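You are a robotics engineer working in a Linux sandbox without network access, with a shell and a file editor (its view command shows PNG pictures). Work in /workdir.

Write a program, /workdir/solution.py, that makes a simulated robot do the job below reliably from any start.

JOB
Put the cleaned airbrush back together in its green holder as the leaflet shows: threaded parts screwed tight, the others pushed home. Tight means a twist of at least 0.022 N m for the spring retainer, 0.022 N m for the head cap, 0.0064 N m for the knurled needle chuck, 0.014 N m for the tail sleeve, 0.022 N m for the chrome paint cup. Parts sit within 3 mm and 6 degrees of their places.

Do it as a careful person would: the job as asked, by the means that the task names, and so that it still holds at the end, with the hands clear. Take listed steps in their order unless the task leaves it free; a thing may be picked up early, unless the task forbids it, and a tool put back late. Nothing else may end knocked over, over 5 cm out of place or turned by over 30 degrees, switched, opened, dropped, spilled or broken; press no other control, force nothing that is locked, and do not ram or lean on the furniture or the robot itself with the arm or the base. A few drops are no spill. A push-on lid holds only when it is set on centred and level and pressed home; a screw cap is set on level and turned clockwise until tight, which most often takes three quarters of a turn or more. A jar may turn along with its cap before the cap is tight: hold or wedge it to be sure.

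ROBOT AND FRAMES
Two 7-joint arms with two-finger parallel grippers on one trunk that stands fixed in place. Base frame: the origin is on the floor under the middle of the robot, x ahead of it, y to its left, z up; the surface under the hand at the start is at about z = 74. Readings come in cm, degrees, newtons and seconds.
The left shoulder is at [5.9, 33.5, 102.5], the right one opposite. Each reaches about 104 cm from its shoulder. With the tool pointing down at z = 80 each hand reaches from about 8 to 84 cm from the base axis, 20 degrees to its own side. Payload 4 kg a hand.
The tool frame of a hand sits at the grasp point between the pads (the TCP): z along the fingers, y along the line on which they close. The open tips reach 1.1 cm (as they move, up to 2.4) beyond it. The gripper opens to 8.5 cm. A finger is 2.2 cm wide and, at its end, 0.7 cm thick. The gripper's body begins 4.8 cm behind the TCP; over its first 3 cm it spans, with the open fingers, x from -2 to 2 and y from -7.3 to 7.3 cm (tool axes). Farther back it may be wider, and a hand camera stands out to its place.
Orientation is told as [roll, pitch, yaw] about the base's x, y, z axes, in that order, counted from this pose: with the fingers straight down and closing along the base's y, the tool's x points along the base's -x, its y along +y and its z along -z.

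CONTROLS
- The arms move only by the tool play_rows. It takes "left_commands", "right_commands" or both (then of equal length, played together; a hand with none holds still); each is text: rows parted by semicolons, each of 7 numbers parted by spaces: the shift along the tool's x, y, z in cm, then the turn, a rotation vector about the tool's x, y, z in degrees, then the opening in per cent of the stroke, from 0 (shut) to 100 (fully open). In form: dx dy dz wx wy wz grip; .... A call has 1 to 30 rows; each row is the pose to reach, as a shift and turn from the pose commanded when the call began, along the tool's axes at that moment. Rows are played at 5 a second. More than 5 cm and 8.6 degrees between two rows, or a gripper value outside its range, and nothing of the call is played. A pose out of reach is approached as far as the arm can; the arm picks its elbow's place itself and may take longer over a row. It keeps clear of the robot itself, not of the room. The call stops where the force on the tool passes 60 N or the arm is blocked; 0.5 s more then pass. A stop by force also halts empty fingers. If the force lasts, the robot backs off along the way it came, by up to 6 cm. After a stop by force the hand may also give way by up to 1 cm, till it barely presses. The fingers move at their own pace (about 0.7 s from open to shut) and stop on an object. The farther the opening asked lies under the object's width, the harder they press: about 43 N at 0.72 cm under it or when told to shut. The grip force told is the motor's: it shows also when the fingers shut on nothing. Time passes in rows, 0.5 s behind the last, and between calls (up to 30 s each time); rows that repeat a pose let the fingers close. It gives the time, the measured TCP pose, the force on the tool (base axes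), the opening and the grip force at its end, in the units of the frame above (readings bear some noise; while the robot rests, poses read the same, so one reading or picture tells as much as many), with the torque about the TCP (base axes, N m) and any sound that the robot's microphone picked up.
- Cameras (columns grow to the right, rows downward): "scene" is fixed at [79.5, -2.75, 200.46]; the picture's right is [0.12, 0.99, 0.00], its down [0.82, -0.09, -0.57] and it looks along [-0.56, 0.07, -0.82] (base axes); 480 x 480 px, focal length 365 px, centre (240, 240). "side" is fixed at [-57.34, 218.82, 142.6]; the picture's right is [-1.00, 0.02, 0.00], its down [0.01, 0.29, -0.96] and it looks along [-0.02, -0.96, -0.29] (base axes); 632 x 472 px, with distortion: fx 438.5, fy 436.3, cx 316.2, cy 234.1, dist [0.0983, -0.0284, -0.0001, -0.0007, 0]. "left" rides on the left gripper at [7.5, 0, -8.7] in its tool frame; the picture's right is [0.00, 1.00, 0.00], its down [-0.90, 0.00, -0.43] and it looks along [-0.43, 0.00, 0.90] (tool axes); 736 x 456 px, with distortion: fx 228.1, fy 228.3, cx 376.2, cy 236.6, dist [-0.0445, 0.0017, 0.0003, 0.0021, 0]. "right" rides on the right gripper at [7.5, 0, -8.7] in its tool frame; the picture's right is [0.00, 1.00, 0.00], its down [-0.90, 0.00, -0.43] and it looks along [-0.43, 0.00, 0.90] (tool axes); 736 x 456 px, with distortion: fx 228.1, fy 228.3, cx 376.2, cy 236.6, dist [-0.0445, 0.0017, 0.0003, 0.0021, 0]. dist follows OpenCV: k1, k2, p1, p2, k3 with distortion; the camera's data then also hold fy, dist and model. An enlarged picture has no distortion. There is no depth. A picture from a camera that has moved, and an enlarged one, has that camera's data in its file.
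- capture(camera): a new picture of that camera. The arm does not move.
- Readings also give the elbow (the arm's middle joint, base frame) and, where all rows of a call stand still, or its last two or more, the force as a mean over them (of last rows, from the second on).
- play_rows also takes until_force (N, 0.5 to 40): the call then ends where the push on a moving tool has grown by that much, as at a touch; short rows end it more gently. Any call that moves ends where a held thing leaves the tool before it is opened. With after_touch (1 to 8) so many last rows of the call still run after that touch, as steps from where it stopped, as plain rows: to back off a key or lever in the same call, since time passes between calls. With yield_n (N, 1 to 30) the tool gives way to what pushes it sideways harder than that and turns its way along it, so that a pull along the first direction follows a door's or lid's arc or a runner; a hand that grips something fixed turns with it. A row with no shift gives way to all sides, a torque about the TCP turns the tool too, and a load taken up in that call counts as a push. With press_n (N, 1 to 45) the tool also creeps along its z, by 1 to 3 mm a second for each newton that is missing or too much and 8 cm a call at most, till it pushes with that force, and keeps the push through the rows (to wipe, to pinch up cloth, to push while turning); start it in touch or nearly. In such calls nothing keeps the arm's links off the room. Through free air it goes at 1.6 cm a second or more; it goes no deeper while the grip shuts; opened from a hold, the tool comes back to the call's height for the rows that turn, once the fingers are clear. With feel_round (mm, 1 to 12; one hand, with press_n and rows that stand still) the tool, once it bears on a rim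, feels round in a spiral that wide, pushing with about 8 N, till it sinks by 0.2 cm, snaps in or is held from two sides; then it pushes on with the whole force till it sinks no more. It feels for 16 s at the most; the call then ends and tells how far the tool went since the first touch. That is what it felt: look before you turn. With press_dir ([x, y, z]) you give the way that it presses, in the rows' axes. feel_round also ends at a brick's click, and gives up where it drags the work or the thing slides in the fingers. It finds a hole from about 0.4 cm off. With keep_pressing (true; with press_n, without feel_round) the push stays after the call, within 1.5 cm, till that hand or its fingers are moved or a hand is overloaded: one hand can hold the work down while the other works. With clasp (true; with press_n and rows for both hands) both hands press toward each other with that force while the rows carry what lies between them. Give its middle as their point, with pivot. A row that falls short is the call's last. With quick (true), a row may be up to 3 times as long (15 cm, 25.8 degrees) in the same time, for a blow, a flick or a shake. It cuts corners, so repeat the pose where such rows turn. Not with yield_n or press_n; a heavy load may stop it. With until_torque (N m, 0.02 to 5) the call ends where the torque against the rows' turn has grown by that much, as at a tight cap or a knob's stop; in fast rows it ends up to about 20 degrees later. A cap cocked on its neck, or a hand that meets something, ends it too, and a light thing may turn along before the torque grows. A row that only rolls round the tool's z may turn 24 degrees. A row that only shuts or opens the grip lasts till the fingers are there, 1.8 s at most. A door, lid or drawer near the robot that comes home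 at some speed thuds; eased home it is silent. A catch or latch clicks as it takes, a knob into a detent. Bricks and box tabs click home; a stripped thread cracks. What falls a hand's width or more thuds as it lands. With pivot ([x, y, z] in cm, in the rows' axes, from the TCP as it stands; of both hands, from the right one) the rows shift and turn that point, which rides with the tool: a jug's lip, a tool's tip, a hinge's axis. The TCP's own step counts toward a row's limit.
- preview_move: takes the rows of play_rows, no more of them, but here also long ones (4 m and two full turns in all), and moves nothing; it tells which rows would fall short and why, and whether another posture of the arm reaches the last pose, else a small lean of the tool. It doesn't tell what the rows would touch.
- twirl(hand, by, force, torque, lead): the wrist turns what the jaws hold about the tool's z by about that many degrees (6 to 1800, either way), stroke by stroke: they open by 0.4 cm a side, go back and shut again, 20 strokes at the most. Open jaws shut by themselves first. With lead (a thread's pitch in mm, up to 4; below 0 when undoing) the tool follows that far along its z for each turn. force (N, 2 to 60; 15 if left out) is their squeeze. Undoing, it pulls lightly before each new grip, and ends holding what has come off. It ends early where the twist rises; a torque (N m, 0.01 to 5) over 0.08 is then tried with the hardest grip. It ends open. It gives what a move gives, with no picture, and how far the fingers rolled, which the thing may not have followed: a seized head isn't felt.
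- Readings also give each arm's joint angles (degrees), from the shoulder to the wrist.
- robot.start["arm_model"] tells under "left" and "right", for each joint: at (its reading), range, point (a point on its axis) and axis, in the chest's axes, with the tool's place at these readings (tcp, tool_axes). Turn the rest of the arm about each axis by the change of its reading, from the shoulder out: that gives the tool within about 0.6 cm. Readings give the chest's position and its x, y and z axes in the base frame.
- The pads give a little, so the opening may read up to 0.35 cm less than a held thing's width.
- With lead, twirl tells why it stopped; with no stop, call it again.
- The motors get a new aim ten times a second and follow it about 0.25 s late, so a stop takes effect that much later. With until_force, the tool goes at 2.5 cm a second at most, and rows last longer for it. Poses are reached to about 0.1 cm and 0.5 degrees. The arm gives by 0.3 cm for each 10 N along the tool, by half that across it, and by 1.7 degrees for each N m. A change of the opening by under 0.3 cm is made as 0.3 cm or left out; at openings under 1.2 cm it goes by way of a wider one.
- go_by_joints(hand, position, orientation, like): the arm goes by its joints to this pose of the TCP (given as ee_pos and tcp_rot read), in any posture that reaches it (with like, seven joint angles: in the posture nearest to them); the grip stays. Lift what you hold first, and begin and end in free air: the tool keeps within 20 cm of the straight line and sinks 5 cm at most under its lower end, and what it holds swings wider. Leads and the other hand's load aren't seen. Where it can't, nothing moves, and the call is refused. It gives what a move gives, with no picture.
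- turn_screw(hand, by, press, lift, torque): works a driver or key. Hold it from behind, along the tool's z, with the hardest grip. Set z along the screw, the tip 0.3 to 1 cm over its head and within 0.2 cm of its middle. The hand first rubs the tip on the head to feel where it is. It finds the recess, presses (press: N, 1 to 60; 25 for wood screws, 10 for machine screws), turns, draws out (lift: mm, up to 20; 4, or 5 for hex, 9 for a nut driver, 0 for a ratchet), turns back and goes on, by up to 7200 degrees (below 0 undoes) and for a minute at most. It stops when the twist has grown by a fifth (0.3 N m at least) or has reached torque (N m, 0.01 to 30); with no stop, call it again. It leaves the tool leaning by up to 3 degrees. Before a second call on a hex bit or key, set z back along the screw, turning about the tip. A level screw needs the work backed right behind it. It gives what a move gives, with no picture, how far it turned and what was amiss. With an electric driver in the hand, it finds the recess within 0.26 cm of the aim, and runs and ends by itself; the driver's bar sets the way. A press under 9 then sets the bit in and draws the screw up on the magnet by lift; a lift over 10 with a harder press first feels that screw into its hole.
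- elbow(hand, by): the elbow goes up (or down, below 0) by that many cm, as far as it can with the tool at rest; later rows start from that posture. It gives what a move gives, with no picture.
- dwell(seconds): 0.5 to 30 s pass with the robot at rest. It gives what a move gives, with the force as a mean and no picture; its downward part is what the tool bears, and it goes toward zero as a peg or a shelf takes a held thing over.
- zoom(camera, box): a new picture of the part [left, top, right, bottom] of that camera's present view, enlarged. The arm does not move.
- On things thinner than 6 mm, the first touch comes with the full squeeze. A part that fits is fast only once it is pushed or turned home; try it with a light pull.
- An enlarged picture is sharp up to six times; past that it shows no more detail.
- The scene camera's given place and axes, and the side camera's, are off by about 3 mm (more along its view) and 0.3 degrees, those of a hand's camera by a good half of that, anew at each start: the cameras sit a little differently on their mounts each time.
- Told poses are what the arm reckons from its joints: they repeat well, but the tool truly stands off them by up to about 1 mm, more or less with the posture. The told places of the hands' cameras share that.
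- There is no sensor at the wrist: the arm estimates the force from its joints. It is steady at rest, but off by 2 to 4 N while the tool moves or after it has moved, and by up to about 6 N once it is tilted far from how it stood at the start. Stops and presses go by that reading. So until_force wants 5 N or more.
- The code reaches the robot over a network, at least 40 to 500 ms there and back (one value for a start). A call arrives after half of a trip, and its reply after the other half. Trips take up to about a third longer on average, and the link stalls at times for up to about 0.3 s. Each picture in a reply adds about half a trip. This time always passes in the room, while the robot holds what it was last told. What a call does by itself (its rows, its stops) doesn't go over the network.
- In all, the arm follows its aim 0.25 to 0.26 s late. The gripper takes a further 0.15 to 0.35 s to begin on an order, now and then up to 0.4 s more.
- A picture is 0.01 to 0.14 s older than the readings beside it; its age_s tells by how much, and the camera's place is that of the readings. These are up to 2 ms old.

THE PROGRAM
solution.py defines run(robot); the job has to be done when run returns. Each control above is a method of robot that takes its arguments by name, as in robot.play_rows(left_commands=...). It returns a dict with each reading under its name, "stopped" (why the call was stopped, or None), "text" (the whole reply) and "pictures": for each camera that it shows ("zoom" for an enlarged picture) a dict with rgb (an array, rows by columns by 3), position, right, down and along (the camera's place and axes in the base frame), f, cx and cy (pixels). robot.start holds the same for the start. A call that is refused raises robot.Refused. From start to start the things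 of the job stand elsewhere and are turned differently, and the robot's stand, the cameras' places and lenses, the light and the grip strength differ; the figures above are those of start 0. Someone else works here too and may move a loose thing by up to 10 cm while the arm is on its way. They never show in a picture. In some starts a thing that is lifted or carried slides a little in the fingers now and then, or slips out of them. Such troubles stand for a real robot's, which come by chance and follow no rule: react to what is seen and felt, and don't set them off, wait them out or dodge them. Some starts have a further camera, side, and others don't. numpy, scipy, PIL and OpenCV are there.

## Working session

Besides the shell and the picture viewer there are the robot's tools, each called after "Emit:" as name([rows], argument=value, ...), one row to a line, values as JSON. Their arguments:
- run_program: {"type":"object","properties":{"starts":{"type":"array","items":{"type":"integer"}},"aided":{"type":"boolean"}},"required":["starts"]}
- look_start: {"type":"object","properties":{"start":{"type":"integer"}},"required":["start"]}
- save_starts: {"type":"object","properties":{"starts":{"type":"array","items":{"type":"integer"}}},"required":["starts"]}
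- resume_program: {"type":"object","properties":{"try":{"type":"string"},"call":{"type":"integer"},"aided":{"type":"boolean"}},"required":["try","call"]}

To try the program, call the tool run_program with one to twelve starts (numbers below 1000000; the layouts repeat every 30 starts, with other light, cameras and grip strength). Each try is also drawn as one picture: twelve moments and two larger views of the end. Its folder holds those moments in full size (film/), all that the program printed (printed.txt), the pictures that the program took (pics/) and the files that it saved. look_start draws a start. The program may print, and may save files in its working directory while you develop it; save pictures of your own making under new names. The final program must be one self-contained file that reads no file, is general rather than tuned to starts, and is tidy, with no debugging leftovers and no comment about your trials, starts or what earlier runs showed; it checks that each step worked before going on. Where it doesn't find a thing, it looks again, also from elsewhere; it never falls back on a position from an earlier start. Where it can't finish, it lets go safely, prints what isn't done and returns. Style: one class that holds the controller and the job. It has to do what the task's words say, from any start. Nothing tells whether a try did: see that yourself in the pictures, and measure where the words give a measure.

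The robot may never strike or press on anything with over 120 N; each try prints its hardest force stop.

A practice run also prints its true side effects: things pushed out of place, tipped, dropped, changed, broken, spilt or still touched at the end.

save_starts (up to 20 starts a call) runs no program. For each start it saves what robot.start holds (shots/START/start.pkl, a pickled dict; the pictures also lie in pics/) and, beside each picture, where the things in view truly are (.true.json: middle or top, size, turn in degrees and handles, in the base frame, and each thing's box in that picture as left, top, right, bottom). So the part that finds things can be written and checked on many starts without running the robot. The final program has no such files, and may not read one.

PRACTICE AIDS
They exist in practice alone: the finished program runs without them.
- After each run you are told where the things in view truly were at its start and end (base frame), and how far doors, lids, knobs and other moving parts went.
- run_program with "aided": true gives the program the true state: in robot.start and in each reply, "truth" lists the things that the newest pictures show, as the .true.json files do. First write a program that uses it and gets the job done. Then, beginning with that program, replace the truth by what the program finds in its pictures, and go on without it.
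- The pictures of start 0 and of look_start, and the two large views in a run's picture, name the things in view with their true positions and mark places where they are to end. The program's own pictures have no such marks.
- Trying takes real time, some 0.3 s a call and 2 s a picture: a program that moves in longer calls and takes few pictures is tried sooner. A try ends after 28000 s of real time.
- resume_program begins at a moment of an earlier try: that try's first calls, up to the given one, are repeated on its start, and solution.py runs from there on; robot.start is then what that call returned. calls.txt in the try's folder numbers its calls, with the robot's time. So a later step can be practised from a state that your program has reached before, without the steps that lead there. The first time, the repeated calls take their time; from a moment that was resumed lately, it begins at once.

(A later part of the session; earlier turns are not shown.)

```bash
cd /workdir; cat src/00_head.py src/05_shapes.py src/07_things.py src/10_motion.py
```

```text
"""Puts the airbrush back together in its holder, in the order of the leaflet.

Lengths are in cm, angles in degrees and forces in N; places are in the base
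frame unless a name or comment says otherwise.
"""
import warnings

import cv2
import numpy as np
from scipy import ndimage, optimize, spatial
from scipy.spatial.transform import Rotation

X, Y, Z = np.eye(3)
HANDS = ("left", "right")
OTHER = {"left": "right", "right": "left"}
SIDE = {"left": 1, "right": -1}
TOOL_DOWN = np.diag([-1.0, 1.0, -1.0])
STROKE = 8.5
ATTEMPTS = 9
ELBOW_ROOM = 56
MAST_AT = -4
CAMERA_AT = np.array([7.5, 0.0, -8.7])
CAMERA_AXES = np.array([[0.0, 1.0, 0.0], [-0.9026, 0.0, -0.4305], [-0.4305, 0.0, 0.9026]]).T

TABLE_TOP = 74.0
BOARD_TOP = 74.9
CLEAR_HEIGHT = 87.0
UPRIGHT = np.eye(3)


class Trouble(Exception):
    """A step did not work out."""


def unit(v):
    v = np.asarray(v, float)
    return v / np.linalg.norm(v)


def turn(axis, degrees):
    return Rotation.from_rotvec(unit(axis) * degrees, degrees=True).as_matrix()


def frame(z, x):
    """The axes whose z is the one given and whose x lies nearest to the one given."""
    z = unit(z)
    x = unit(np.asarray(x, float) - z * np.dot(x, z))
    return np.stack([x, np.cross(z, x), z], axis=1)


def angle_between(a, b):
    return float(np.degrees(np.arccos(np.clip(unit(a) @ unit(b), -1, 1))))


def heading(way):
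    return float(np.degrees(np.arctan2(way[1], way[0])) % 360)


def across(way, length=1.0):
    """Two ways square to this one."""
    return frame(way, X if abs(unit(way)[0]) < 0.9 else Y).T[:2] * length


def spun(rotation):
    return Rotation.from_rotvec(rotation, degrees=True).as_matrix()


def lattice(ways, counts):
    """Even steps along each of the ways, that many to either side."""
    spans = [np.linspace(-1, 1, 2 * int(count) + 1) for count in counts]
    return np.stack(np.meshgrid(*spans), axis=-1).reshape(-1, len(ways)) @ ways if spans else np.zeros((1, 3))


def joined(outer, inner):
    """A pose (a place and axes) given within another one, in the wider frame."""
    return outer[0] + outer[1] @ inner[0], outer[1] @ inner[1]


def undone(pose):
    return -pose[1].T @ pose[0], pose[1].T


def within(outer, pose):
    """A pose as it stands within another one."""
    return joined(undone(outer), pose)


def tip_reach(width):
    """How far the finger tips stand beyond the TCP at this opening."""
    return np.sqrt(5.7 ** 2 - (width / 2 - 0.535) ** 2) - 3.28


# ------------------------------------------------------------------------ shapes
# A model is a list of pieces in a thing's own axes. A turned piece is given by
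# its section, as (height, radius) corners; a block by its middle and its size.

def turned(section, at=(0, 0, 0), along=Z, drawn=True):
    section = np.array(section, float)
    low = section[:, 0].min()
    solid = np.zeros((round(np.ptp(section[:, 0]) * 100) + 3, round(section[:, 1].max() * 100) + 3), np.uint8)
    cv2.fillPoly(solid, [np.round((section - [low, 0])[:, ::-1] * 100 + [0, 1]).astype(np.int32)], 1)
    solid = cv2.erode(solid, np.ones((3, 3), np.uint8), borderType=cv2.BORDER_REPLICATE)
    axes = frame(along, X if abs(along[0]) < 0.9 else Y)
    return dict(section=section, solid=solid, low=low, at=np.array(at, float), axes=axes, drawn=drawn)


def block(at, size, drawn=True):
    return dict(half=np.array(size) / 2, at=np.array(at, float), axes=UPRIGHT, drawn=drawn)


def placed(model, at, axes=UPRIGHT, drawn=True):
    """The model as it stands in a wider frame."""
    return [dict(piece, at=at + axes @ piece["at"], axes=axes @ piece["axes"], drawn=piece["drawn"] and drawn)
            for piece in model]


def inside(piece, points):
    local = (points - piece["at"]) @ piece["axes"]
    if "half" in piece:
        return np.all(np.abs(local) < piece["half"] - 0.015, axis=-1)
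    rows, columns = piece["solid"].shape
    row = np.clip(np.round((local[..., 2] - piece["low"]) * 100 + 1), 0, rows - 1).astype(int)
    column = np.minimum(np.round(np.hypot(local[..., 0], local[..., 1]) * 100), columns - 1).astype(int)
    return piece["solid"][row, column] > 0


def dotted(start, end, spacing):
    count = int(round(np.linalg.norm(end - start) / spacing))
    shares = (np.arange(count)[:, None] + 0.5) / max(count, 1)
    return start + (end - start) * shares, np.tile(end - start, (count, 1))


def piece_edges(piece, eye, spacing):
    """Points on the rims and outlines of a piece, and the ways they run."""
    lines, axes = [], piece["axes"]
    if "half" in piece:
        for k in range(3):
            for signs in ((1, 1, 1), (1, 1, -1), (1, -1, 1), (1, -1, -1)):
                end = piece["half"] * np.roll(signs, k)
                lines.append(dotted(end * np.roll((-1, 1, 1), k), end, spacing))
    else:
        axes = frame(axes[:, 2], eye - piece["at"] + 1e-4)
        aside, _, above = (eye - piece["at"]) @ axes
        section = piece["section"]
        for (h0, r0), (h1, r1) in zip(section, section[1:]):
            cosine = (r0 + (r1 - r0) / (h1 - h0) * (above - h0)) / aside if h1 > h0 else 1
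            for sine in np.sqrt(max(0, 1 - cosine ** 2)) * np.array([-1, 1]) if abs(cosine) < 0.97 else []:
                lines.append(dotted(np.array([r0 * cosine, r0 * sine, h0]), np.array([r1 * cosine, r1 * sine, h1]), spacing))
        for before, (h, r), after in zip(section, section[1:], section[2:]):
            if r > 0 and angle_between(np.array([h, r]) - before, after - [h, r]) > 42:
                t = np.linspace(0, 2 * np.pi, max(8, int(2 * np.pi * r / spacing)), endpoint=False)
                lines.append((np.c_[r * np.cos(t), r * np.sin(t), np.full_like(t, h)], np.c_[-np.sin(t), np.cos(t), 0 * t]))
    points, ways = (np.concatenate(column) for column in zip(*lines))
    return piece["at"] + points @ axes.T, ways @ axes.T / np.linalg.norm(ways, axis=1, keepdims=True)


def visible_edges(model, eye, spacing):
    edges = [piece_edges(piece, eye, spacing) for piece in model if piece["drawn"]]
    points, ways = (np.concatenate(column) for column in zip(*edges))
    sight = (eye - points) / np.linalg.norm(eye - points, axis=1, keepdims=True)
    probes = points[:, None] + sight[:, None] * np.geomspace(0.04, 12, 44)[:, None]
    seen = ~np.any([inside(piece, probes).any(axis=1) for piece in model], axis=0)
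    return points[seen], ways[seen]


def skin(model, spacing=0.3):
    """Points spread over the outside of a model."""
    eyes = [20 * unit(way) for way in ((1, 0, 0.1), (0, 1, 0.1), (0.1, 0, 1))]
    return np.concatenate([piece_edges(piece, piece["at"] + eye, spacing)[0] for piece in model for eye in eyes])

# ------------------------------------------------------------------------ things
# A part's origin is the middle of its leading end, and its z runs back from there.

SECTIONS = {
    "trigger": [(0, 0), (0, 0.2), (0.75, 0.2), (0.75, 0.36), (1.6, 0.36), (1.6, 0.6), (2.0, 0.6), (2.0, 0)],
    "tube": [(0, 0), (0, 0.44), (0.5, 0.44), (0.5, 0.23), (4.4, 0.23), (4.4, 0.15), (3.4, 0.15), (3.4, 0)],
    "spring": [(0, 0.28), (0, 0.41), (1.4, 0.41), (1.4, 0.28), (0, 0.28)],
    "retainer": [(0, 0.28), (0, 0.46), (0.55, 0.46), (0.55, 0.66), (1.1, 0.66), (1.1, 0.44), (1.6, 0.44), (1.6, 0.28), (0, 0.28)],
    "nozzle": [(0, 0), (0, 0.23), (0.55, 0.23), (0.55, 0.37), (0.85, 0.37), (0.85, 0.3), (1.8, 0.085), (1.8, 0)],
    "cap": [(0, 0.48), (0, 0.66), (0.95, 0.66), (1.85, 0.46), (2.3, 0.46), (2.3, 0.35), (1.3, 0.35), (0, 0.48)],
    "needle": [(0, 0), (0, 0.02), (1.2, 0.07), (11.9, 0.07), (11.9, 0)],
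    "chuck": [(0, 0.26), (0, 0.44), (0.7, 0.44), (1.2, 0.33), (1.2, 0.11), (0.7, 0.11), (0.7, 0.26), (0, 0.26)],
    "tail": [(0, 0.48), (0, 0.66), (2.0, 0.66), (5.35, 0.41), (5.7, 0.2), (5.7, 0), (3, 0), (3, 0.48), (0, 0.48)],
    "cup": [(0, 0.36), (0, 0.54), (0.7, 0.54), (1.88, 1.31), (3.4, 1.31), (3.4, 1.21), (1.88, 1.21), (0.7, 0.36), (0, 0.36)],
    "lid": [(0, 0), (0, 1.15), (0.55, 1.15), (0.55, 1.4), (0.8, 1.4), (0.95, 0.6), (1.8, 0.6), (1.8, 0)],
}
PARTS = {name: [turned(section)] for name, section in SECTIONS.items()}

# On the board: where a part stands (from the board's middle and top), and its stand's radii and height.
STANDS = {
    "trigger": ((-9.5, -11.5, 1.2), 0.5, 0.25, 1.8),
    "tube": ((-2.5, -11.5, 0), 0.88, 0.48, 1.2),
    "spring": ((4.5, -11.5, 1.4), 0.46, 0.2, 1.4),
    "retainer": ((-9.5, -18.5, 1.15), 0.7, 0.5, 1.72),
    "chuck": ((-2.5, -18.5, 1.6), 0.44, 0.2, 1.6),
    "tail": ((4.5, -18.5, 0), 0, 0, 0),
    "needle": ((-2.5, -25.4, 0), 0.5, 0.11, 4.5),
    "nozzle": ((-6.0, 11.5, 1.45), 0.41, 0.25, 2.0),
    "cap": ((2.0, 11.5, 1.2), 0.65, 0.3, 1.2),
}

# On the barrel, in the leaflet's order: where a part ends up, the way it stands out, and how far it goes in.
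SEATS = {
    "trigger": (0.25 * Z, Z, 0.65),
    "tube": (-0.4 * Y, -Y, 2.6),
    "spring": (-2.35 * Y, -Y, 2.45),
    "retainer": (-2.45 * Y, -Y, 2.35),
    "nozzle": (4.05 * Y, Y, 0.55),
    "cap": (4.0 * Y, Y, 1.85),
    "needle": (5.6 * Y, -Y, 10.4),
    "chuck": (-4.15 * Y, -Y, 2.15),
    "tail": (-3.55 * Y, -Y, 2.75),
    "cup": (2.15 * Y + 0.8 * Z, Z, 0.5),
    "lid": (2.15 * Y + 3.65 * Z, Z, 0.55),
}

# The twist that the threaded parts get (N m): well over what counts as tight.
TWISTS = {"retainer": 0.04, "cap": 0.04, "chuck": 0.014, "tail": 0.028, "cup": 0.04}

# How near to its leading end the finger tips come on a part held from behind, and how far
# from that end the pads reach on a part held by its front.
GRIPS = {
    "trigger": (1.1, 1.0), "tube": (3.2, 2.5), "spring": (0.8, 0.6), "retainer": (0.65, 0.5),
    "nozzle": (0.45, 0.35), "cap": (0.48, 0.4), "needle": (10.9, 5.0), "chuck": (0.25, 0.3),
    "tail": (0.7, 0.65), "cup": (1.9, 0.65), "lid": (0.95, 1.4),
}
FIRST_NEEDLE_GRIP = 5.6

# How far from upright a loose part may come to rest.
RESTING_TILTS = dict.fromkeys(SECTIONS, (0, 90, 180)) | dict(
    trigger=(76, 180), tube=(0, 93), nozzle=(0, 76, 104), needle=(90,), tail=(0, 92), cup=(69, 94, 180), lid=(0, 18, 40, 65, 90, 128, 155, 180))


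def length_of(name):
    return max(height for height, _ in SECTIONS[name])


def girth(name, low, high):
    """A part's greatest width between two heights."""
    solid = PARTS[name][0]["solid"][max(0, int(low * 100)):int(high * 100)]
    return (np.flatnonzero(solid.any(axis=0)).max() + 1) / 50


def ring(outer, inner, height, at=(0, 0, 0)):
    return turned([(0, inner), (0, outer), (height, outer), (height, inner), (0, inner)], at)


def stand_of(name):
    """A part's stand, in the part's axes."""
    place, outer, inner, height = STANDS[name]
    return [ring(outer, inner, height, (0, 0, -place[2]))] if height else []


# The barrel's origin is where its stem meets its axis; y points to its front and z up.
BARREL = [
    turned([(-3.0, 0.54), (-3.0, 0.65), (3.0, 0.65), (4.0, 0.58), (4.0, 0.45), (4.6, 0.45), (4.6, 0.32), (4.0, 0.25), (4.0, 0),
            (-1, 0), (-1, 0.54), (-3.0, 0.54)], along=Y),
    turned([(0.4, 0), (0.4, 0.5), (2.4, 0.5), (2.6, 0.42), (3.4, 0.42), (3.4, 0)], along=-Z),
    turned([(0.4, 0), (0.4, 0.42), (0.9, 0.42), (0.9, 0.25), (0.4, 0.25)]),
    turned([(0.4, 0), (0.4, 0.42), (0.8, 0.42), (0.8, 0.33), (1.3, 0.33), (1.3, 0.2), (0.4, 0.2)], at=(0, 2.15, 0)),
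]

# The holder's origin is under its socket, on what it stands on; its axes are those of the barrel in it.
HOLDER = [
    block((0, 0, 0.73), (7.5, 10.9, 1.46)),
    turned([(1.6, 0.73), (1.6, 1.0), (5.56, 1.0), (5.56, 0.73), (1.6, 0.73)]),
    *(block((0, y, 3.96), (1.0, 0.56, 4.72)) for y in (-1.93, 2.82)),
    *(block((0, y, 6.42), (2.08, 0.56, 0.2)) for y in (-1.93, 2.82)),
    *(block((x, y, 6.9), (0.3, 0.56, 0.76)) for y in (-1.93, 2.82) for x in (-0.89, 0.89)),
]
BARREL_HEIGHT = 7.15

MODELS = dict(PARTS, barrel=BARREL, holder=HOLDER)

# The least agreement of a model with the pictures that counts as seeing the thing.
CLEAR = dict.fromkeys(PARTS, 0.42) | dict(barrel=0.36, holder=0.42)

# The board's origin is the middle of its top; x points away from the robot and y along it.
MAT_MIDDLE, MAT_SIZE = np.array([-1.93, -3.35, 0]), np.array([21.8, 52.7, 0.002])
BOARD_SIZE = np.array([28.0, 72.0])
LABEL_MIDDLE, LABEL_SIZE = np.array([-12.7, 29.8]), np.array([2.2, 10.6])
FIXTURES = [ring(1.0, 0.58, 0.3, (-6, 19, 0)), ring(1.5, 1.22, 1.06, (2, 19, 0)),
            *(piece for name in STANDS for piece in placed(stand_of(name), np.array(STANDS[name][0])))]

# Places on the board: where the barrel goes into the holder, and where level hands reach both its ends.
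# There the holder stands a little askew, which keeps the right wrist off the stands.
LOADING_PLACE, WORK_PLACE, WORK_SKEW = (7.0, 0.0), (-11.7, 9.0), -4.0
BARREL_PLACE = (-8.5, 0.0)
PARKING = [(5, 27), (0, 31), (9, 32), (10, 24), (6, -31), (11, -25)]
SPARE_PLACES = [(2, 0), (8, 3), (8, -4), (-4, 0)]
LEAFLET_FOOT, LEAFLET_LEAN = 15.5, 0.6


def pad_faces(width):
    """The sides of the finger pads that face the hand's camera, in the tool's axes."""
    return [block((1.1, side * (width / 2 + 0.415), tip_reach(width) - 2.045), (0.002, 0.51, 3.41)) for side in (-1, 1)]


def fingers(width):
    """The fingers, as far as they hide other things, in the tool's axes."""
    tip = tip_reach(width)
    return [block((0, side * (width / 2 + y), tip - z), size, drawn=False) for side in (-1, 1)
            for y, z, size in ((0.34, 2.45, (2.3, 0.8, 4.9)), (1.0, 4.0, (2.0, 1.0, 6.0)), (2.0, 6.0, (3.2, 2.5, 4.0)))]




# The hand behind its fingers: the knuckles, the body with the camera, and the wrist.
HAND_BODY = [block((0, 0, -6.4), (4.0, 14.0, 3.2)), block((2.05, 0, -10.0), (14.9, 7.5, 5.0)), block((0, 0, -20), (8.0, 8.0, 16.0))]
BODY_CORNERS = np.concatenate([piece["at"] + lattice(np.diag(piece["half"]), (1, 1, 1)) for piece in HAND_BODY])

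class AirbrushJob:
    """The two arms, their cameras and the steps of the job."""

    def __init__(self, robot):
        self.robot = robot
        self.now = robot.start
        self.aim = {h: self.pose(h) for h in HANDS}
        self.opening = {h: min(STROKE, self.width(h)) for h in HANDS}
        self.mount = {h: np.zeros(6) for h in HANDS}
        self.lens = {h: robot.start["pictures"][h] for h in HANDS}
        self.arm = {h: self.arm_sizes(h) for h in HANDS}
        self.sounds = []
        self.board = None
        self.table_edge = None
        self.loose = {}
        self.holding = {h: None for h in HANDS}
        self.steadying = None
        self.barrel = None
        self.short = {}
        self.done = []

    # ------------------------------------------------------------------ readings

    def call(self, control, **arguments):
        reply = getattr(self.robot, control)(**arguments)
        if "left_ee_pos" in reply:
            self.now = reply
        self.sounds += [line for line in reply["text"].splitlines() if line.startswith("heard")]
        return reply

    def pose(self, hand):
        rotation = Rotation.from_euler("xyz", self.now[hand + "_tcp_rot"], degrees=True)
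        return np.array(self.now[hand + "_ee_pos"], float), rotation.as_matrix() @ TOOL_DOWN

    def width(self, hand):
        return self.now[hand + "_width"]

    def force(self, hand):
        return np.array(self.now.get(hand + "_mean force", self.now[hand + "_wrist_force"]), float)

    def held(self, hand):
        return self.holding[hand] and self.holding[hand][0]

    def hand_with(self, name):
        return next((hand for hand in HANDS if self.held(hand) == name), None)

    def held_pose(self, hand):
        return joined(self.pose(hand), self.holding[hand][1])

    # ------------------------------------------------------------------ postures

    def arm_sizes(self, hand):
        model = self.robot.start["arm_model"][hand]
        points = np.array(model["point"]) + self.robot.start["chest position"]
        tcp = np.array(model["tcp"]) + self.robot.start["chest position"]
        lengths = np.linalg.norm([points[3] - points[1], points[5] - points[3], tcp - points[5]], axis=1)
        tool = self.link_axes(hand, model["at"])[-1].T @ np.array(model["tool_axes"]).T
        return dict(shoulder=points[1], lengths=lengths, range=np.array(model["range"]), tool=np.round(tool))

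    @staticmethod
    def link_axes(hand, joints):
        """The axes of the upper arm, the forearm and the hand."""
        q = np.array(joints, float) * [-SIDE[hand], 1, SIDE[hand], 1, SIDE[hand], 1, SIDE[hand]]
        upper = Rotation.from_euler("ZYZ", q[:3], degrees=True).as_matrix()
        fore = upper @ turn(Y, q[3])
        return upper, fore, fore @ Rotation.from_euler("ZYZ", q[4:], degrees=True).as_matrix()

    def arm_points(self, hand, joints):
        """Elbow, wrist and TCP, and the tool's axes."""
        arm, links = self.arm[hand], self.link_axes(hand, joints)
        steps = [axes[:, 2] * length for axes, length in zip(links, arm["lengths"])]
        return arm["shoulder"] + np.cumsum(steps, axis=0), links[-1] @ arm["tool"]

    def postures(self, hand, place, axes):
        """Joint angles that reach a pose with the elbow high and the wrist bent back, each with a cost.

        With the wrist bent back, a level hand has its camera on top in the middle of the last joint's range.
        """
        arm, side = self.arm[hand], SIDE[hand]
        upper, fore, tool = arm["lengths"]
        line = place - axes[:, 2] * tool - arm["shoulder"]
        span = np.linalg.norm(line)
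        cosine = (span ** 2 - upper ** 2 - fore ** 2) / (2 * upper * fore)
        if abs(cosine) > 0.97:
            return []
        along = (span ** 2 + upper ** 2 - fore ** 2) / (2 * span)
        high = frame(line, Z)[:, 0] * np.sqrt(upper ** 2 - along ** 2)
        middle = self.board[0][1] if self.board else 0
        found = []
        for swivel in range(-60, 61, 5):
            elbow = unit(line) * along + turn(line, swivel) @ high
            x, y, z = arm["shoulder"] + elbow
            to_mast = np.hypot(x - MAST_AT, max(0, side * y))
            if z < 100 or side * (y - middle) > ELBOW_ROOM or to_mast < 13:
                continue
            first = frame(elbow, line - elbow)
            second = first @ turn(Y, np.degrees(np.arccos(cosine)))
            wrist = self.zyz(second.T @ axes @ arm["tool"].T) * [1, -1, 1] + [180, 0, 180]
            q = np.r_[self.zyz(first), np.degrees(np.arccos(cosine)), wrist]
            q = (q * [-side, 1, side, 1, side, 1, side] + 180) % 360 - 180
            margin = np.minimum(q - arm["range"][:, 0], arm["range"][:, 1] - q)
            if margin.min() > 1 and q[4] > 0:
                cost = (swivel / 40) ** 2 + np.sum(np.maximum(0, 1 - margin / 35) ** 2) * 4 + max(0, 1 + q[5] / 25) * 2
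                found.append((cost + max(0, 20 - to_mast) / 3, q))
        return found

    @staticmethod
    def zyz(m):
        return np.degrees([np.arctan2(m[1, 2], m[0, 2]), np.arccos(np.clip(m[2, 2], -1, 1)), np.arctan2(m[2, 1], -m[2, 0])])

    def joints(self, hand):
        return np.array(self.now[hand + "_joint angles"], float)

    def best_posture(self, hand, place, axes, roll=0):
        """The cheapest posture, with room to roll the tool that far either way."""
        options = [(cost + np.abs(q - self.joints(hand)).max() / 300, tuple(q))
                   for cost, q in self.postures(hand, place, axes) if abs(q[6]) + roll < 172]
        return min(options) if options else (np.inf, None)

    # -------------------------------------------------------------------- moving

    def play(self, hand, poses, opening=None, **options):
        """Plays poses given in the base frame. Tells whether a touch or twist ended them."""
        if opening is not None:
            self.opening[hand] = float(np.clip(opening, 0, STROKE))
        for first in range(0, len(poses), 30):
            (place, axes), batch = self.aim[hand], poses[first:first + 30]
            rows = [[*(axes.T @ (p - place)), *Rotation.from_matrix(axes.T @ r).as_rotvec(degrees=True),
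                     self.opening[hand] / STROKE * 100] for p, r in batch]
            text = ";".join(" ".join(f"{value:.4f}" for value in row) for row in rows)
            reply = self.call("play_rows", **{hand + "_commands": text}, **options)
            short = f"{hand} hand out of reach" in reply["text"]
            if short or reply["stopped"] or "press_n" in options:
                self.aim[hand] = self.pose(hand)
            else:
                self.aim[hand] = batch[-1]
            if short:
                raise Trouble(f"the {hand} hand can't reach its aim")
            if reply["stopped"]:
                if "as was asked" not in reply["stopped"]:
                    raise Trouble(reply["stopped"])
                return True
        return False

    def move(self, hand, place=None, axes=None, opening=None, step=3.0, swing=8.0, rest=0, **options):
        """A straight move with at most step and swing a row, then rows at rest. Faster turns would walk the elbow outward."""
        start, start_axes = self.aim[hand]
        place = start if place is None else np.array(place, float)
        axes = start_axes if axes is None else axes
        rotation = Rotation.from_matrix(start_axes.T @ axes).as_rotvec(degrees=True)
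        count = int(np.ceil(max(np.linalg.norm(place - start) / step, np.linalg.norm(rotation) / swing, 1e-6)))
        shares = list(np.arange(1, count + 1) / count) + [1.0] * rest
        poses = [(start + (place - start) * s, start_axes @ Rotation.from_rotvec(rotation * s, degrees=True).as_matrix())
                 for s in shares]
        return self.play(hand, poses, opening, **options)

    def settle(self, hand, place, axes=None, within=0.05, step=1.0):
        """Goes to a pose in free air and trims the aim till the readings agree with it."""
        place = np.array(place, float)
        axes = self.aim[hand][1] if axes is None else axes
        self.move(hand, place, axes, step=step, rest=2)
        for _ in range(5):
            at, at_axes = self.pose(hand)
            slant = Rotation.from_matrix(axes @ at_axes.T)
            if np.linalg.norm(place - at) <= within and np.degrees(slant.magnitude()) < 0.35:
                break
            aim, aim_axes = self.aim[hand]
            self.move(hand, aim + 0.7 * (place - at), Rotation.from_rotvec(slant.as_rotvec() * 0.7).as_matrix() @ aim_axes, rest=2)

    def hop(self, hand, posture, pose=None):
        """One move by the joints into a posture. Tells whether the robot found a way."""
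        points, axes = self.arm_points(hand, posture)
        place, axes = pose or (points[2], axes)
        with warnings.catch_warnings():
            warnings.simplefilter("ignore")
            angles = Rotation.from_matrix(axes @ TOOL_DOWN).as_euler("xyz", degrees=True)
        try:
            reply = self.call("go_by_joints", hand=hand, position=place.tolist(), orientation=angles.tolist(),
                              like=[float(q) for q in posture])
        except self.robot.Refused:
            return False
        self.aim[hand] = self.pose(hand) if reply["stopped"] else (place, axes)
        if reply["stopped"]:
            raise Trouble(reply["stopped"])
        return True

    def travel(self, hand, place, axes, roll=0, splits=2):
        """Goes through free air by the joints, by way of the middle where the tool would sag or stray."""
        place = np.array(place, float)
        posture = self.best_posture(hand, place, axes, roll)[1]
        if posture is None:
            raise Trouble(f"no posture of the {hand} arm reaches {np.round(place)}")
        (start, start_axes), here = self.pose(hand), self.joints(hand)
        shares = np.linspace(0, 1, 9)[:, None]
        path = np.array([self.arm_points(hand, q)[0][2] for q in here + (posture - here) * shares])
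        stray = path - start - (place - start) * shares
        halfway = (start + place) / 2, self.arm_points(hand, (here + posture) / 2)[1]
        splits *= self.best_posture(hand, *halfway)[1] is not None
        if not splits or (np.linalg.norm(stray, axis=1).max() < 12 and stray[:, 2].min() > -3):
            if self.hop(hand, posture, (place, axes)):
                return
        if splits:
            self.travel(hand, *halfway, splits=splits - 1)
            self.travel(hand, place, axes, roll, splits - 1)
        else:
            self.move(hand, place, axes)

    def bend_wrists_back(self):
        """Parts the hands, straightens each wrist high above the table and bends it the other way."""
        places = {hand: np.array([36.0, 26.0 * SIDE[hand], 104.0]) for hand in HANDS}
        backs = {hand: np.array(self.best_posture(hand, places[hand], TOOL_DOWN)[1]) for hand in HANDS}
        ahead = {}
        for hand in sorted(HANDS, key=lambda hand: -SIDE[hand] * self.pose(hand)[0][1]):
            if self.joints(hand)[5] > 0:
                ahead[hand] = backs[hand] * [1, 1, 1, 1, 1, -1, 1] - [0, 0, 0, 0, 180, 0, 180]
                ahead[hand][6] = np.clip((ahead[hand][6] + 180) % 360 - 180, -165, 165)
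                self.hop(hand, ahead[hand])
        for hand in HANDS:
            if hand in ahead:
                self.hop(hand, np.r_[ahead[hand][:5], 25, ahead[hand][6]])
                self.hop(hand, np.r_[backs[hand][:5], -25, backs[hand][6]])
            if not self.hop(hand, backs[hand], (places[hand], TOOL_DOWN)):
                raise Trouble(f"the {hand} wrist can't be bent back")

    def clear_height(self, hand, axes):
        """The TCP's height for travelling: the higher, the more the tool points down."""
        return CLEAR_HEIGHT - axes[2, 2] * (12 if self.held(hand) == "needle" else 7)

    def rise(self, hand):
        place, axes = self.aim[hand]
        if place[2] < self.clear_height(hand, axes) - 0.5:
            self.move(hand, np.r_[place[:2], self.clear_height(hand, axes)], step=2.0)

    def reach(self, hand, place, axes, roll=0):
        """Goes up, over everything, and down to a pose."""
        self.rise(hand)
        above = np.r_[place[:2], max(place[2], self.clear_height(hand, axes))]
        self.travel(hand, above, axes, roll)
        if above[2] > place[2]:
            self.move(hand, place, axes, step=2.0)

    def shift(self, hand, by, **options):
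        return self.move(hand, self.aim[hand][0] + by, **options)

    def set_opening(self, hand, opening):
        self.move(hand, opening=opening)

    # ------------------------------------------------------------------- cameras

    def mounted(self, hand, place, axes, mount=None):
        """A hand camera's told place and axes, corrected for how it sits on its mount."""
        mount = self.mount[hand] if mount is None else mount
        return place + axes @ mount[:3], axes @ Rotation.from_rotvec(mount[3:], degrees=True).as_matrix()

    def as_view(self, hand, picture):
        told = np.array(picture["position"], float), frame(picture["along"], picture["right"])
        place, axes = self.mounted(hand, *told)
        hiding = [piece for h in HANDS for piece in placed(fingers(self.width(h)), *self.pose(h))]
        return dict(rgb=picture["rgb"], place=place, axes=axes, told=told, dist=picture.get("dist"),
                    hand=hand, hiding=hiding, tools={h: self.pose(h) for h in HANDS}, edges={},
                    focal=np.array([picture["f"], picture.get("fy", picture["f"])]),
                    centre=np.array([picture["cx"], picture["cy"]]))

    @staticmethod
    def project(view, points):
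        local = (np.asarray(points, float) - view["place"]) @ view["axes"]
        flat = local[..., :2] / np.maximum(local[..., 2:], 1e-3)
        if view["dist"] is not None:
            k1, k2, p1, p2, k3 = view["dist"]
            x, y = flat[..., 0], flat[..., 1]
            r2 = x * x + y * y
            radial = 1 + r2 * (k1 + r2 * (k2 + r2 * k3))
            flat = np.stack([x * radial + 2 * p1 * x * y + p2 * (r2 + 2 * x * x),
                             y * radial + p1 * (r2 + 2 * y * y) + 2 * p2 * x * y], axis=-1)
        return flat * view["focal"] + view["centre"]

    def look(self, hand, point=None, times=6.0):
        """A picture of a hand's camera: the whole, or enlarged around a point."""
        if point is None:
            return self.as_view(hand, self.call("capture", camera=hand)["pictures"][hand])
        place, axes = self.pose(hand)
        lens = dict(self.lens[hand], position=place + axes @ CAMERA_AT,
                    right=axes @ CAMERA_AXES[:, 0], along=axes @ CAMERA_AXES[:, 2])
        size = np.array(lens["rgb"].shape[1::-1])
        half = size / times / 2
        middle = np.clip(self.project(self.as_view(hand, lens), point), half, size - half)
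        box = [int(round(value)) for value in (*(middle - half), *(middle + half))]
        return self.as_view(hand, self.call("zoom", camera=hand, box=box)["pictures"]["zoom"])
```

```bash
cd /workdir; cat src/20_vision.py src/30_survey.py
```

```text
    @staticmethod
    def edge_map(view, blur):
        """How clear an edge is at each pixel, and which way it runs (as a doubled angle)."""
        if blur not in view["edges"]:
            picture = cv2.GaussianBlur(np.sqrt(view["rgb"].astype(np.float32) + 30) * 22, (0, 0), blur)
            gx, gy = (cv2.Sobel(picture, cv2.CV_32F, *order, scale=1 / 8) for order in ((1, 0), (0, 1)))
            xx, xy, yy = (gx * gx).sum(axis=2), (gx * gy).sum(axis=2), (gy * gy).sum(axis=2)
            energy = xx + yy
            floor = 6 * np.quantile(energy[::4, ::4], 0.3) + 0.5 / blur ** 2
            scale = 0.5 * energy + cv2.GaussianBlur(energy, (0, 0), 1.5 * blur) * 0.8 + floor
            edges = np.dstack([(xx - yy) / scale, 2 * xy / scale])
            for line in view.get("known lines", []):
                along = line[-1] - line[0]
                angle = 2 * np.arctan2(along[0], -along[1])
                strip = cv2.polylines(np.zeros(scale.shape, np.uint8), [np.round(line).astype(np.int32)], False, 1,
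                                      int(4 * blur + view["focal"][0] / 100))
                edges[(strip > 0) & (edges @ [np.cos(angle), np.sin(angle)] > 0.9 * np.linalg.norm(edges, axis=2))] = 0
            view["edges"][blur] = edges
        return view["edges"][blur]

    def drawing(self, view, model, pixels):
        """The model's edges that a view should show: points, and their doubled angles in the picture.

        The view may name things that hide the model, and the part of it that counts.
        """
        middle = np.mean([piece["at"] for piece in model if piece["drawn"]], axis=0)
        spacing = pixels * np.linalg.norm(middle - view["place"]) / view["focal"][0]
        points, ways = visible_edges(model + view["hiding"], view["place"], spacing)
        spots = self.project(view, points)
        runs = self.project(view, points + 0.01 * ways) - spots
        lengths = np.linalg.norm(runs, axis=1)
        within = np.all((spots > 0) & (spots < view["rgb"].shape[1::-1]), axis=1) & (lengths > 1e-6)
        if "near" in view:
            within &= np.linalg.norm(points - view["near"][0], axis=1) < view["near"][1]
        angles = 2 * np.arctan2(runs[within, 0], -runs[within, 1])
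        spots, lengths = spots[within], lengths[within] * spacing / 0.01
        crowding = np.exp(-spatial.distance.cdist(spots, spots, "sqeuclidean") / pixels ** 2) @ lengths
        weights = lengths / np.maximum(crowding, 1.77 * pixels)
        return points[within], np.c_[np.cos(angles), np.sin(angles)] * weights[:, None] / max(weights.sum(), 1e-6)

    def agreement(self, view, spots, angles, blur):
        """How well the picture's edges agree with drawn ones: near 1 at best, about 0 by chance."""
        if not len(angles):
            return np.zeros(spots.shape[:-2])
        flat = spots.reshape(-1, len(angles), 2).astype(np.float32)
        found = np.concatenate([cv2.remap(self.edge_map(view, blur), flat[k:k + 20000], None, cv2.INTER_LINEAR)
                                for k in range(0, len(flat), 20000)])
        return (found.reshape(len(flat), -1) @ angles.ravel().astype(np.float32)).reshape(spots.shape[:-2])

    def sweep(self, views, model, at, shifts, blur):
        """The model's agreement with the views at each of these small shifts from where it stands."""
        total = np.zeros(len(shifts))
        for view in views:
            points, angles = self.drawing(view, model, 3 * blur)
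            moves = (self.project(view, at + shifts) - self.project(view, at)) / blur
            low = np.floor(moves.min(axis=0))
            grid = np.stack(np.meshgrid(*(np.arange(a, b + 2) for a, b in zip(low, moves.max(axis=0)))), axis=-1)
            spots = self.project(view, points).astype(np.float32) + (grid[:, :, None] * blur).astype(np.float32)
            total += ndimage.map_coordinates(self.agreement(view, spots, angles, blur), (moves - low).T[::-1], order=1)
        return total / len(views)

    def fit(self, views, model, at, axes, shifts, turns=(), guesses=None):
        """Finds a model near a pose. Gives its place, its axes and how well it agrees with the views.

        shifts are the ways in which it may stand off, each as long as it may be off; turns are
        rotation vectors about its middle, likewise. Guessed poses take the place of the turns' steps.
        """
        shifts, turns = np.reshape(shifts, (-1, 3)), np.reshape(turns, (-1, 3))
        outside = skin([piece for piece in model if piece["drawn"]], 0.1)
        middle = (outside.min(axis=0) + outside.max(axis=0)) / 2
        model, size = placed(model, -middle), np.linalg.norm(outside - middle, axis=1).max()
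        pixel = min(np.linalg.norm(at - view["place"]) / view["focal"][0] for view in views)
        spans = np.r_[np.linalg.norm(shifts, axis=1), np.radians(np.linalg.norm(turns, axis=1)) * size] / pixel
        for blur in (2.0, 3.0, 4.5, 7.0, 10.0):
            counts = np.ceil(spans / blur / np.r_[[1.2] * len(shifts), [3.0] * len(turns)])
            steps = 2 * counts + 1
            if np.prod(steps[:len(shifts)]) < 60000 and (blur * pixel > 0.14 if guesses else np.prod(steps[len(shifts):]) < 60):
                break
        offsets, options = lattice(shifts, counts[:len(shifts)]), []
        poses = [(place + turned_axes @ middle, turned_axes) for place, turned_axes in guesses or []]
        for place, tried in poses or [(at + axes @ middle, spun(step) @ axes) for step in lattice(turns, counts[len(shifts):])]:
            scores = self.sweep(views, placed(model, place, tried), place, offsets, blur)
            options.append((place + offsets[scores.argmax()], tried, scores.max()))
        moves = np.r_[np.c_[shifts, 0 * shifts], np.c_[0 * turns, turns]] / spans[:, None]
        options = sorted(options, key=lambda option: -option[2])[:3]
        at, axes, _ = max((self.polish(views, model, *option[:2], moves, blur) for option in options), key=lambda option: option[2])
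        if len(views) > 1:
            at, views = self.reconcile(views, model, at, axes, shifts)
        if blur > 5:
            at, axes, _ = self.polish(views, model, at, axes, moves, 3.0)
        at, axes, score = self.polish(views, model, at, axes, moves, 2.0)
        at, axes, _ = self.polish(views, model, at, axes, moves, 1.2)
        return at - axes @ middle, axes, score

    def reconcile(self, views, model, at, axes, shifts):
        """Told poses are a little off, each in its own way. Gives the place that suits all views best,
        and the views moved so that each shows the model there."""
        offs, weights = [], []
        for view in views:
            found, _, score = self.fit([view], model, at, axes, across(at - view["place"], 0.16))
            c, s = self.drawing(view, placed(model, found, axes), 6)[1].sum(axis=0)
            plane = frame(at - view["place"], view["axes"][:, 0])[:, :2]
            offs.append(found - at)
            weights.append(plane @ [[1 + c, s], [s, 1 - c]] @ plane.T * max(score, 0.01) ** 2)
        ways = shifts / np.linalg.norm(shifts, axis=1, keepdims=True)
        pull = sum(weight @ off for weight, off in zip(weights, offs))
        shift = np.linalg.solve(ways @ sum(weights) @ ways.T + 0.003 * np.eye(len(ways)), ways @ pull) @ ways
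        return at + shift, [dict(view, place=view["place"] + shift - off) for view, off in zip(views, offs)]

    def polish(self, views, model, at, axes, moves, blur):
        """Climbs to the best agreement; moves are shifts and turns of about a pixel."""
        drawings = [self.drawing(view, placed(model, at, axes), 2 * blur) for view in views]

        def mismatch(amounts):
            move = amounts @ moves
            return -np.mean([self.agreement(view, self.project(view, at + move[:3] + (points - at) @ spun(move[3:]).T), angles, blur)
                             for view, (points, angles) in zip(views, drawings)])

        simplex = np.r_[np.zeros((1, len(moves))), np.eye(len(moves)) * blur]
        best = optimize.minimize(mismatch, simplex[0], method="Nelder-Mead",
                                 options=dict(initial_simplex=simplex, xatol=0.1, fatol=1e-4))
        move = best.x @ moves
        return at + move[:3], spun(move[3:]) @ axes, -best.fun

    def calibrate(self, hand):
        """Learns how a hand's camera sits on its mount from where it shows the finger pads, if it shows them clearly."""
        self.mount[hand] = np.zeros(6)
        self.move(hand, opening=2.2, rest=2)
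        place, axes = self.pose(hand)
        view = self.look(hand, place + axes @ [1.1, 0, 0.3])
        x, y, z = axes.T
        at, seen, score = self.fit([dict(view, hiding=[])], pad_faces(self.width(hand)), place, axes,
                                   [0.7 * x, 0.6 * y, 0.3 * unit(place - view["place"])], [0.3 * x, 0.3 * z])
        camera, camera_axes = view["told"]
        back = axes @ seen.T
        slant = Rotation.from_matrix(camera_axes.T @ back @ camera_axes).as_rotvec(degrees=True)
        if score < 0.6 or np.linalg.norm(slant) > 0.8:
            return False
        self.mount[hand] = np.r_[camera_axes.T @ (place + back @ (camera - at) - camera), slant]
        return True

    # ----------------------------------------------------------- finding things

    def on_board(self, u, v, height=0.0):
        origin, axes = self.board
        return origin + np.stack(np.broadcast_arrays(u, v, height), axis=-1) @ axes.T

    def board_place(self, point):
        origin, axes = self.board
        return (point - origin) @ axes

    def ground(self, points):
        """The height of what lies under these points: the board or the table."""
        over = np.all(np.abs(self.board_place(points)[..., :2]) < BOARD_SIZE / 2, axis=-1)
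        return np.where(over, BOARD_TOP, TABLE_TOP)

    def flattened(self, view, points):
        """The colours that a view shows at a grid of points; black where it shows none."""
        return cv2.remap(view["rgb"], self.project(view, points).astype(np.float32), None, cv2.INTER_LINEAR).astype(np.float32)

    def find_mat(self, views):
        """The board's rough pose, from the blue mat on it."""
        xs, ys = np.meshgrid(np.arange(15, 85, 0.25), np.arange(-65, 65, 0.25))
        points = np.stack([xs, ys, np.full_like(xs, BOARD_TOP)], axis=-1)
        plans = [self.flattened(view, points) for view in views]
        blue = np.any([plan[..., 2] - plan[..., 0] > 0.05 * plan.sum(axis=-1) + 6 for plan in plans], axis=0)
        patches, count = ndimage.label(ndimage.binary_opening(blue, iterations=3))
        if not count:
            return None
        mat = points[patches == np.bincount(patches.ravel())[1:].argmax() + 1]
        middle, size, angle = cv2.minAreaRect(mat[:, :2].astype(np.float32))
        if np.abs(sorted(size) - MAT_SIZE[:2]).max() > 2.5:
            return None
        axes = turn(Z, (angle + 90 * (size[0] > size[1]) + 90) % 180 - 90)
        return np.r_[middle, BOARD_TOP] - axes @ MAT_MIDDLE, axes

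    def find_board(self):
        for ahead in (36, 48, 28):
            for hand in HANDS:
                self.travel(hand, [ahead, 24 * SIDE[hand], 104], TOOL_DOWN)
            self.board = self.find_mat([self.look(hand) for hand in HANDS])
            if self.board:
                break
        else:
            raise Trouble("the board is not to be seen")
        self.loose = {name: (self.on_board(*STANDS[name][0]), UPRIGHT) for name in STANDS}

    def calibrate_cameras(self):
        for hand in HANDS:
            for u, v in ((-9, 15), (-12, 19), (-7, 22)):
                self.travel(hand, self.on_board(u, v * SIDE[hand], 21), TOOL_DOWN)
                if self.calibrate(hand):
                    break
            else:
                raise Trouble(f"the {hand} camera doesn't show its fingers clearly")

    def step_aside(self, hand, aside=40):
        place = self.on_board(0, aside * SIDE[hand], 31)
        if np.linalg.norm(self.aim[hand][0] - place) > 1:
            self.release_barrel(hand)
            self.reach(hand, place, TOOL_DOWN)

    def overview(self, aside):
        """A picture of each half of the board, from which the board's own pose is renewed."""
        for hand in sorted(HANDS, key=lambda hand: SIDE[hand] * self.board_place(self.aim[hand][0])[1]):
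            self.step_aside(hand, aside)
        views = [self.look(hand, self.on_board(-5, (aside - 2) * SIDE[hand]), 2.0) for hand in HANDS]
        model = FIXTURES + [block(MAT_MIDDLE, MAT_SIZE)]
        at, axes, score = self.fit([dict(view, hiding=[]) for view in views], model, *self.board, [2 * X, 2 * Y], [2 * Z])
        if score > 0.25:
            for name in self.loose:
                if self.on_stand(name):
                    self.loose[name] = at + axes @ STANDS[name][0], UPRIGHT
            self.board = at, axes
        if self.table_edge is None:
            edge = np.r_[self.on_board(-20, 0)[:2], TABLE_TOP]
            self.table_edge = self.fit(views, [block((0, 0, 0), (0.002, 70, 0.002))], edge, UPRIGHT, [3.5 * X])[0][0]
        return views

    def on_stand(self, name):
        return name in STANDS and np.linalg.norm(self.board_place(self.loose[name][0]) - STANDS[name][0]) < 0.8

    def seat(self, name, short=0.0):
        """A part's pose on the barrel, that far short of its seat, in the barrel's axes."""
        at, out, _ = SEATS[name]
        return at + out * short, frame(out, X)

    def airbrush(self, without=None):
        """The barrel with the parts that are on it."""
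        return BARREL + [piece for name, short in self.short.items() if name != without
                         for piece in placed(PARTS[name], *self.seat(name, short))]

    def model(self, name):
        if name == "holder" and self.barrel:
            return HOLDER + placed(self.airbrush(), BARREL_HEIGHT * Z)
        return MODELS[name]

    def scenery(self, without=None):
        """The pieces of everything whose place is known, as things that hide others."""
        pieces = placed(FIXTURES, *self.board, False)
        for name, pose in self.loose.items():
            if name != without:
                pieces += placed(self.model(name), *pose, False)
        return pieces

    def among(self, views, point, pieces):
        """The views, with those of the pieces that stand near a point hiding what is behind them."""
        near = [dict(piece, drawn=False) for piece in pieces if np.linalg.norm(piece["at"] - point) < 11]
        return [dict(view, hiding=view["hiding"] + near) for view in views]

    def without_borders(self, views):
        """The views, with the straight borders of the mat, the board and the table left out of account."""
        lines = [np.array([[self.table_edge, y, TABLE_TOP] for y in (-60, 60)])]
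        for middle, size in ((MAT_MIDDLE[:2], MAT_SIZE[:2]), (0, BOARD_SIZE)):
            corners = self.on_board(*(middle + size / 2 * [(1, 1), (1, -1), (-1, -1), (-1, 1), (1, 1)]).T)
            lines += [corners[k:k + 2] for k in range(4)]
        marked = []
        for view in views:
            seen = [dotted(*line, 0.5)[0] for line in lines]
            seen = [self.project(view, points[(points - view["place"]) @ view["axes"][:, 2] > 5]) for points in seen]
            marked.append({**view, "edges": {}, "known lines": [line for line in seen if len(line) > 1]})
        return marked

    def oddness(self, view, places, known):
        """How far the colour at each place of the board's plane is from that of the bare mat, wood or table."""
        points = self.on_board(places[..., 0], places[..., 1])
        plan = np.log(cv2.GaussianBlur(self.flattened(view, points), (0, 0), 0.7) + 20)
        covered = np.zeros(view["rgb"].shape, np.uint8)
        for piece in known:
            cv2.fillPoly(covered, [cv2.convexHull(np.round(self.project(view, skin([piece], 0.15))).astype(np.int32))], (1, 1, 1))
        covered[[0, -1]] = covered[:, [0, -1]] = 1
        free = self.flattened(dict(view, rgb=1 - cv2.dilate(covered, np.ones((7, 7), np.uint8))), points)[..., 0] > 0
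        mat = np.all(np.abs(places - MAT_MIDDLE[:2]) < MAT_SIZE[:2] / 2, axis=-1)
        board = np.all(np.abs(places) < BOARD_SIZE / 2, axis=-1)
        free &= ~np.all(np.abs(places - LABEL_MIDDLE) < LABEL_SIZE / 2, axis=-1)
        free &= points[..., 0] > self.table_edge + 0.9
        odd = np.full(free.shape, np.inf)
        for region in (region for region in (mat, board & ~mat, ~board) if np.any(region & free)):
            plain = np.median(plan[region & free], axis=0)
            bare = (region & free & (np.linalg.norm(plan - plain, axis=-1) < 0.45))[..., None].astype(np.float32)
            shade = cv2.GaussianBlur((plan - plain) * bare, (0, 0), 15) / (cv2.GaussianBlur(bare, (0, 0), 15)[..., None] + 0.02)
            near = ndimage.binary_dilation(region, iterations=3)
            odd[near] = np.minimum(odd, np.linalg.norm(plan - plain - shade, axis=-1))[near]
        return np.clip(odd - 0.2, 0, 0.4) / 0.4 * free

    def odd_spots(self, view, hand, size, known):
        """Places on a hand's half where something of about this size stands out, with how plainly it does."""
        places = np.stack(np.meshgrid(np.arange(-21, 15.5, 0.2), np.arange(-5, 39, 0.2) * SIDE[hand], indexing="ij"), axis=-1)
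        strength = cv2.GaussianBlur(self.oddness(view, places, known), (0, 0), max(1.5, size * 1.4))
        peaks = (strength == ndimage.maximum_filter(strength, int(6 * size) + 3)) & (strength > 0.1)
        return [(strength[k], self.on_board(*places[k]), hand, view["place"]) for k in map(tuple, np.argwhere(peaks))]

    def resting_poses(self, name, spot, eye):
        """The ways in which a thing may lie so that it shows at this spot, in groups that look alike."""
        if name == "holder":
            groups = [[turn(Z, yaw + half) for yaw in range(0, 180, 6)] for half in (0, 180)]
        elif name == "barrel":
            groups = [[turn(Z, yaw) @ turn(Y, side) for yaw in range(0, 360, 8)] for side in (90, -90)]
        else:
            groups = [[turn(Z, yaw) @ turn(Y, tilt) for yaw in np.arange(0, 360, 16 / (np.sin(np.radians(tilt)) + 0.01))]
                      for tilt in RESTING_TILTS[name]]
        outside = skin(MODELS[name])

        def resting(axes):
            points = outside @ axes.T
            middle = (points.min(axis=0) + points.max(axis=0)) / 2 if name != "holder" else 1.6 * Z
            height = self.ground(spot) + middle[2] - points[:, 2].min()
            return spot + (eye - spot) * (height - spot[2]) / (eye - spot)[2] - middle, axes

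        return [[resting(axes) for axes in group] for group in groups]

    def recognise(self, names, spot, hand, eye):
        """Enlarges a spot in both hands' cameras. Gives the likeliest of these things there, its pose and its score."""
        big = names[0] in ("holder", "barrel", "needle")
        views = [self.look(h, spot + Z, 4 if big else 6) for h in (hand, OTHER[hand])]
        near, far = self.without_borders(self.among(views, spot, self.scenery()))
        reach = 3.5 if big else 2.2
        turns = [8 * Z] if big else [10 * X, 10 * Y, 10 * Z]
        options = []
        for name in names:
            for guesses in self.resting_poses(name, spot, eye):
                at, axes, score = self.fit([near], self.model(name), *guesses[0], [reach * X, reach * Y], turns, guesses)
                check = self.fit([far], self.model(name), at, axes, [0.5 * X, Y])[2]
                options.append((name, (at, axes), (score + check) / 2))
        return max(options, key=lambda option: option[2])

    def find(self, *names):
        """Looks all over the board for things whose place isn't known, from elsewhere too if need be."""
        for name in names:
            self.loose.pop(name, None)
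        kinds = (["holder"], 11), (["barrel"], 3), (["needle"], 1), (["cup", "lid", "tail", "tube"], 2.5), (list(PARTS), 1.2)
        for aside in (17, 25, 12):
            views = self.overview(aside)
            for kind, size in kinds:
                tried = []
                while wanted := [name for name in kind if name in names and name not in self.loose]:
                    spots = [spot for hand, view in zip(HANDS, views) for spot in self.odd_spots(view, hand, size, self.scenery())
                             if all(np.linalg.norm(spot[1] - other) > 1.5 for other in tried)]
                    if not spots or len(tried) > 4:
                        break
                    _, spot, hand, eye = max(spots, key=lambda spot: spot[0])
                    tried.append(spot)
                    name, pose, score = self.recognise(wanted, spot, hand, eye)
                    if score > CLEAR[name]:
                        self.loose[name] = pose
            if all(name in self.loose for name in names):
                return
        raise Trouble("not to be found: " + ", ".join(name for name in names if name not in self.loose))
```

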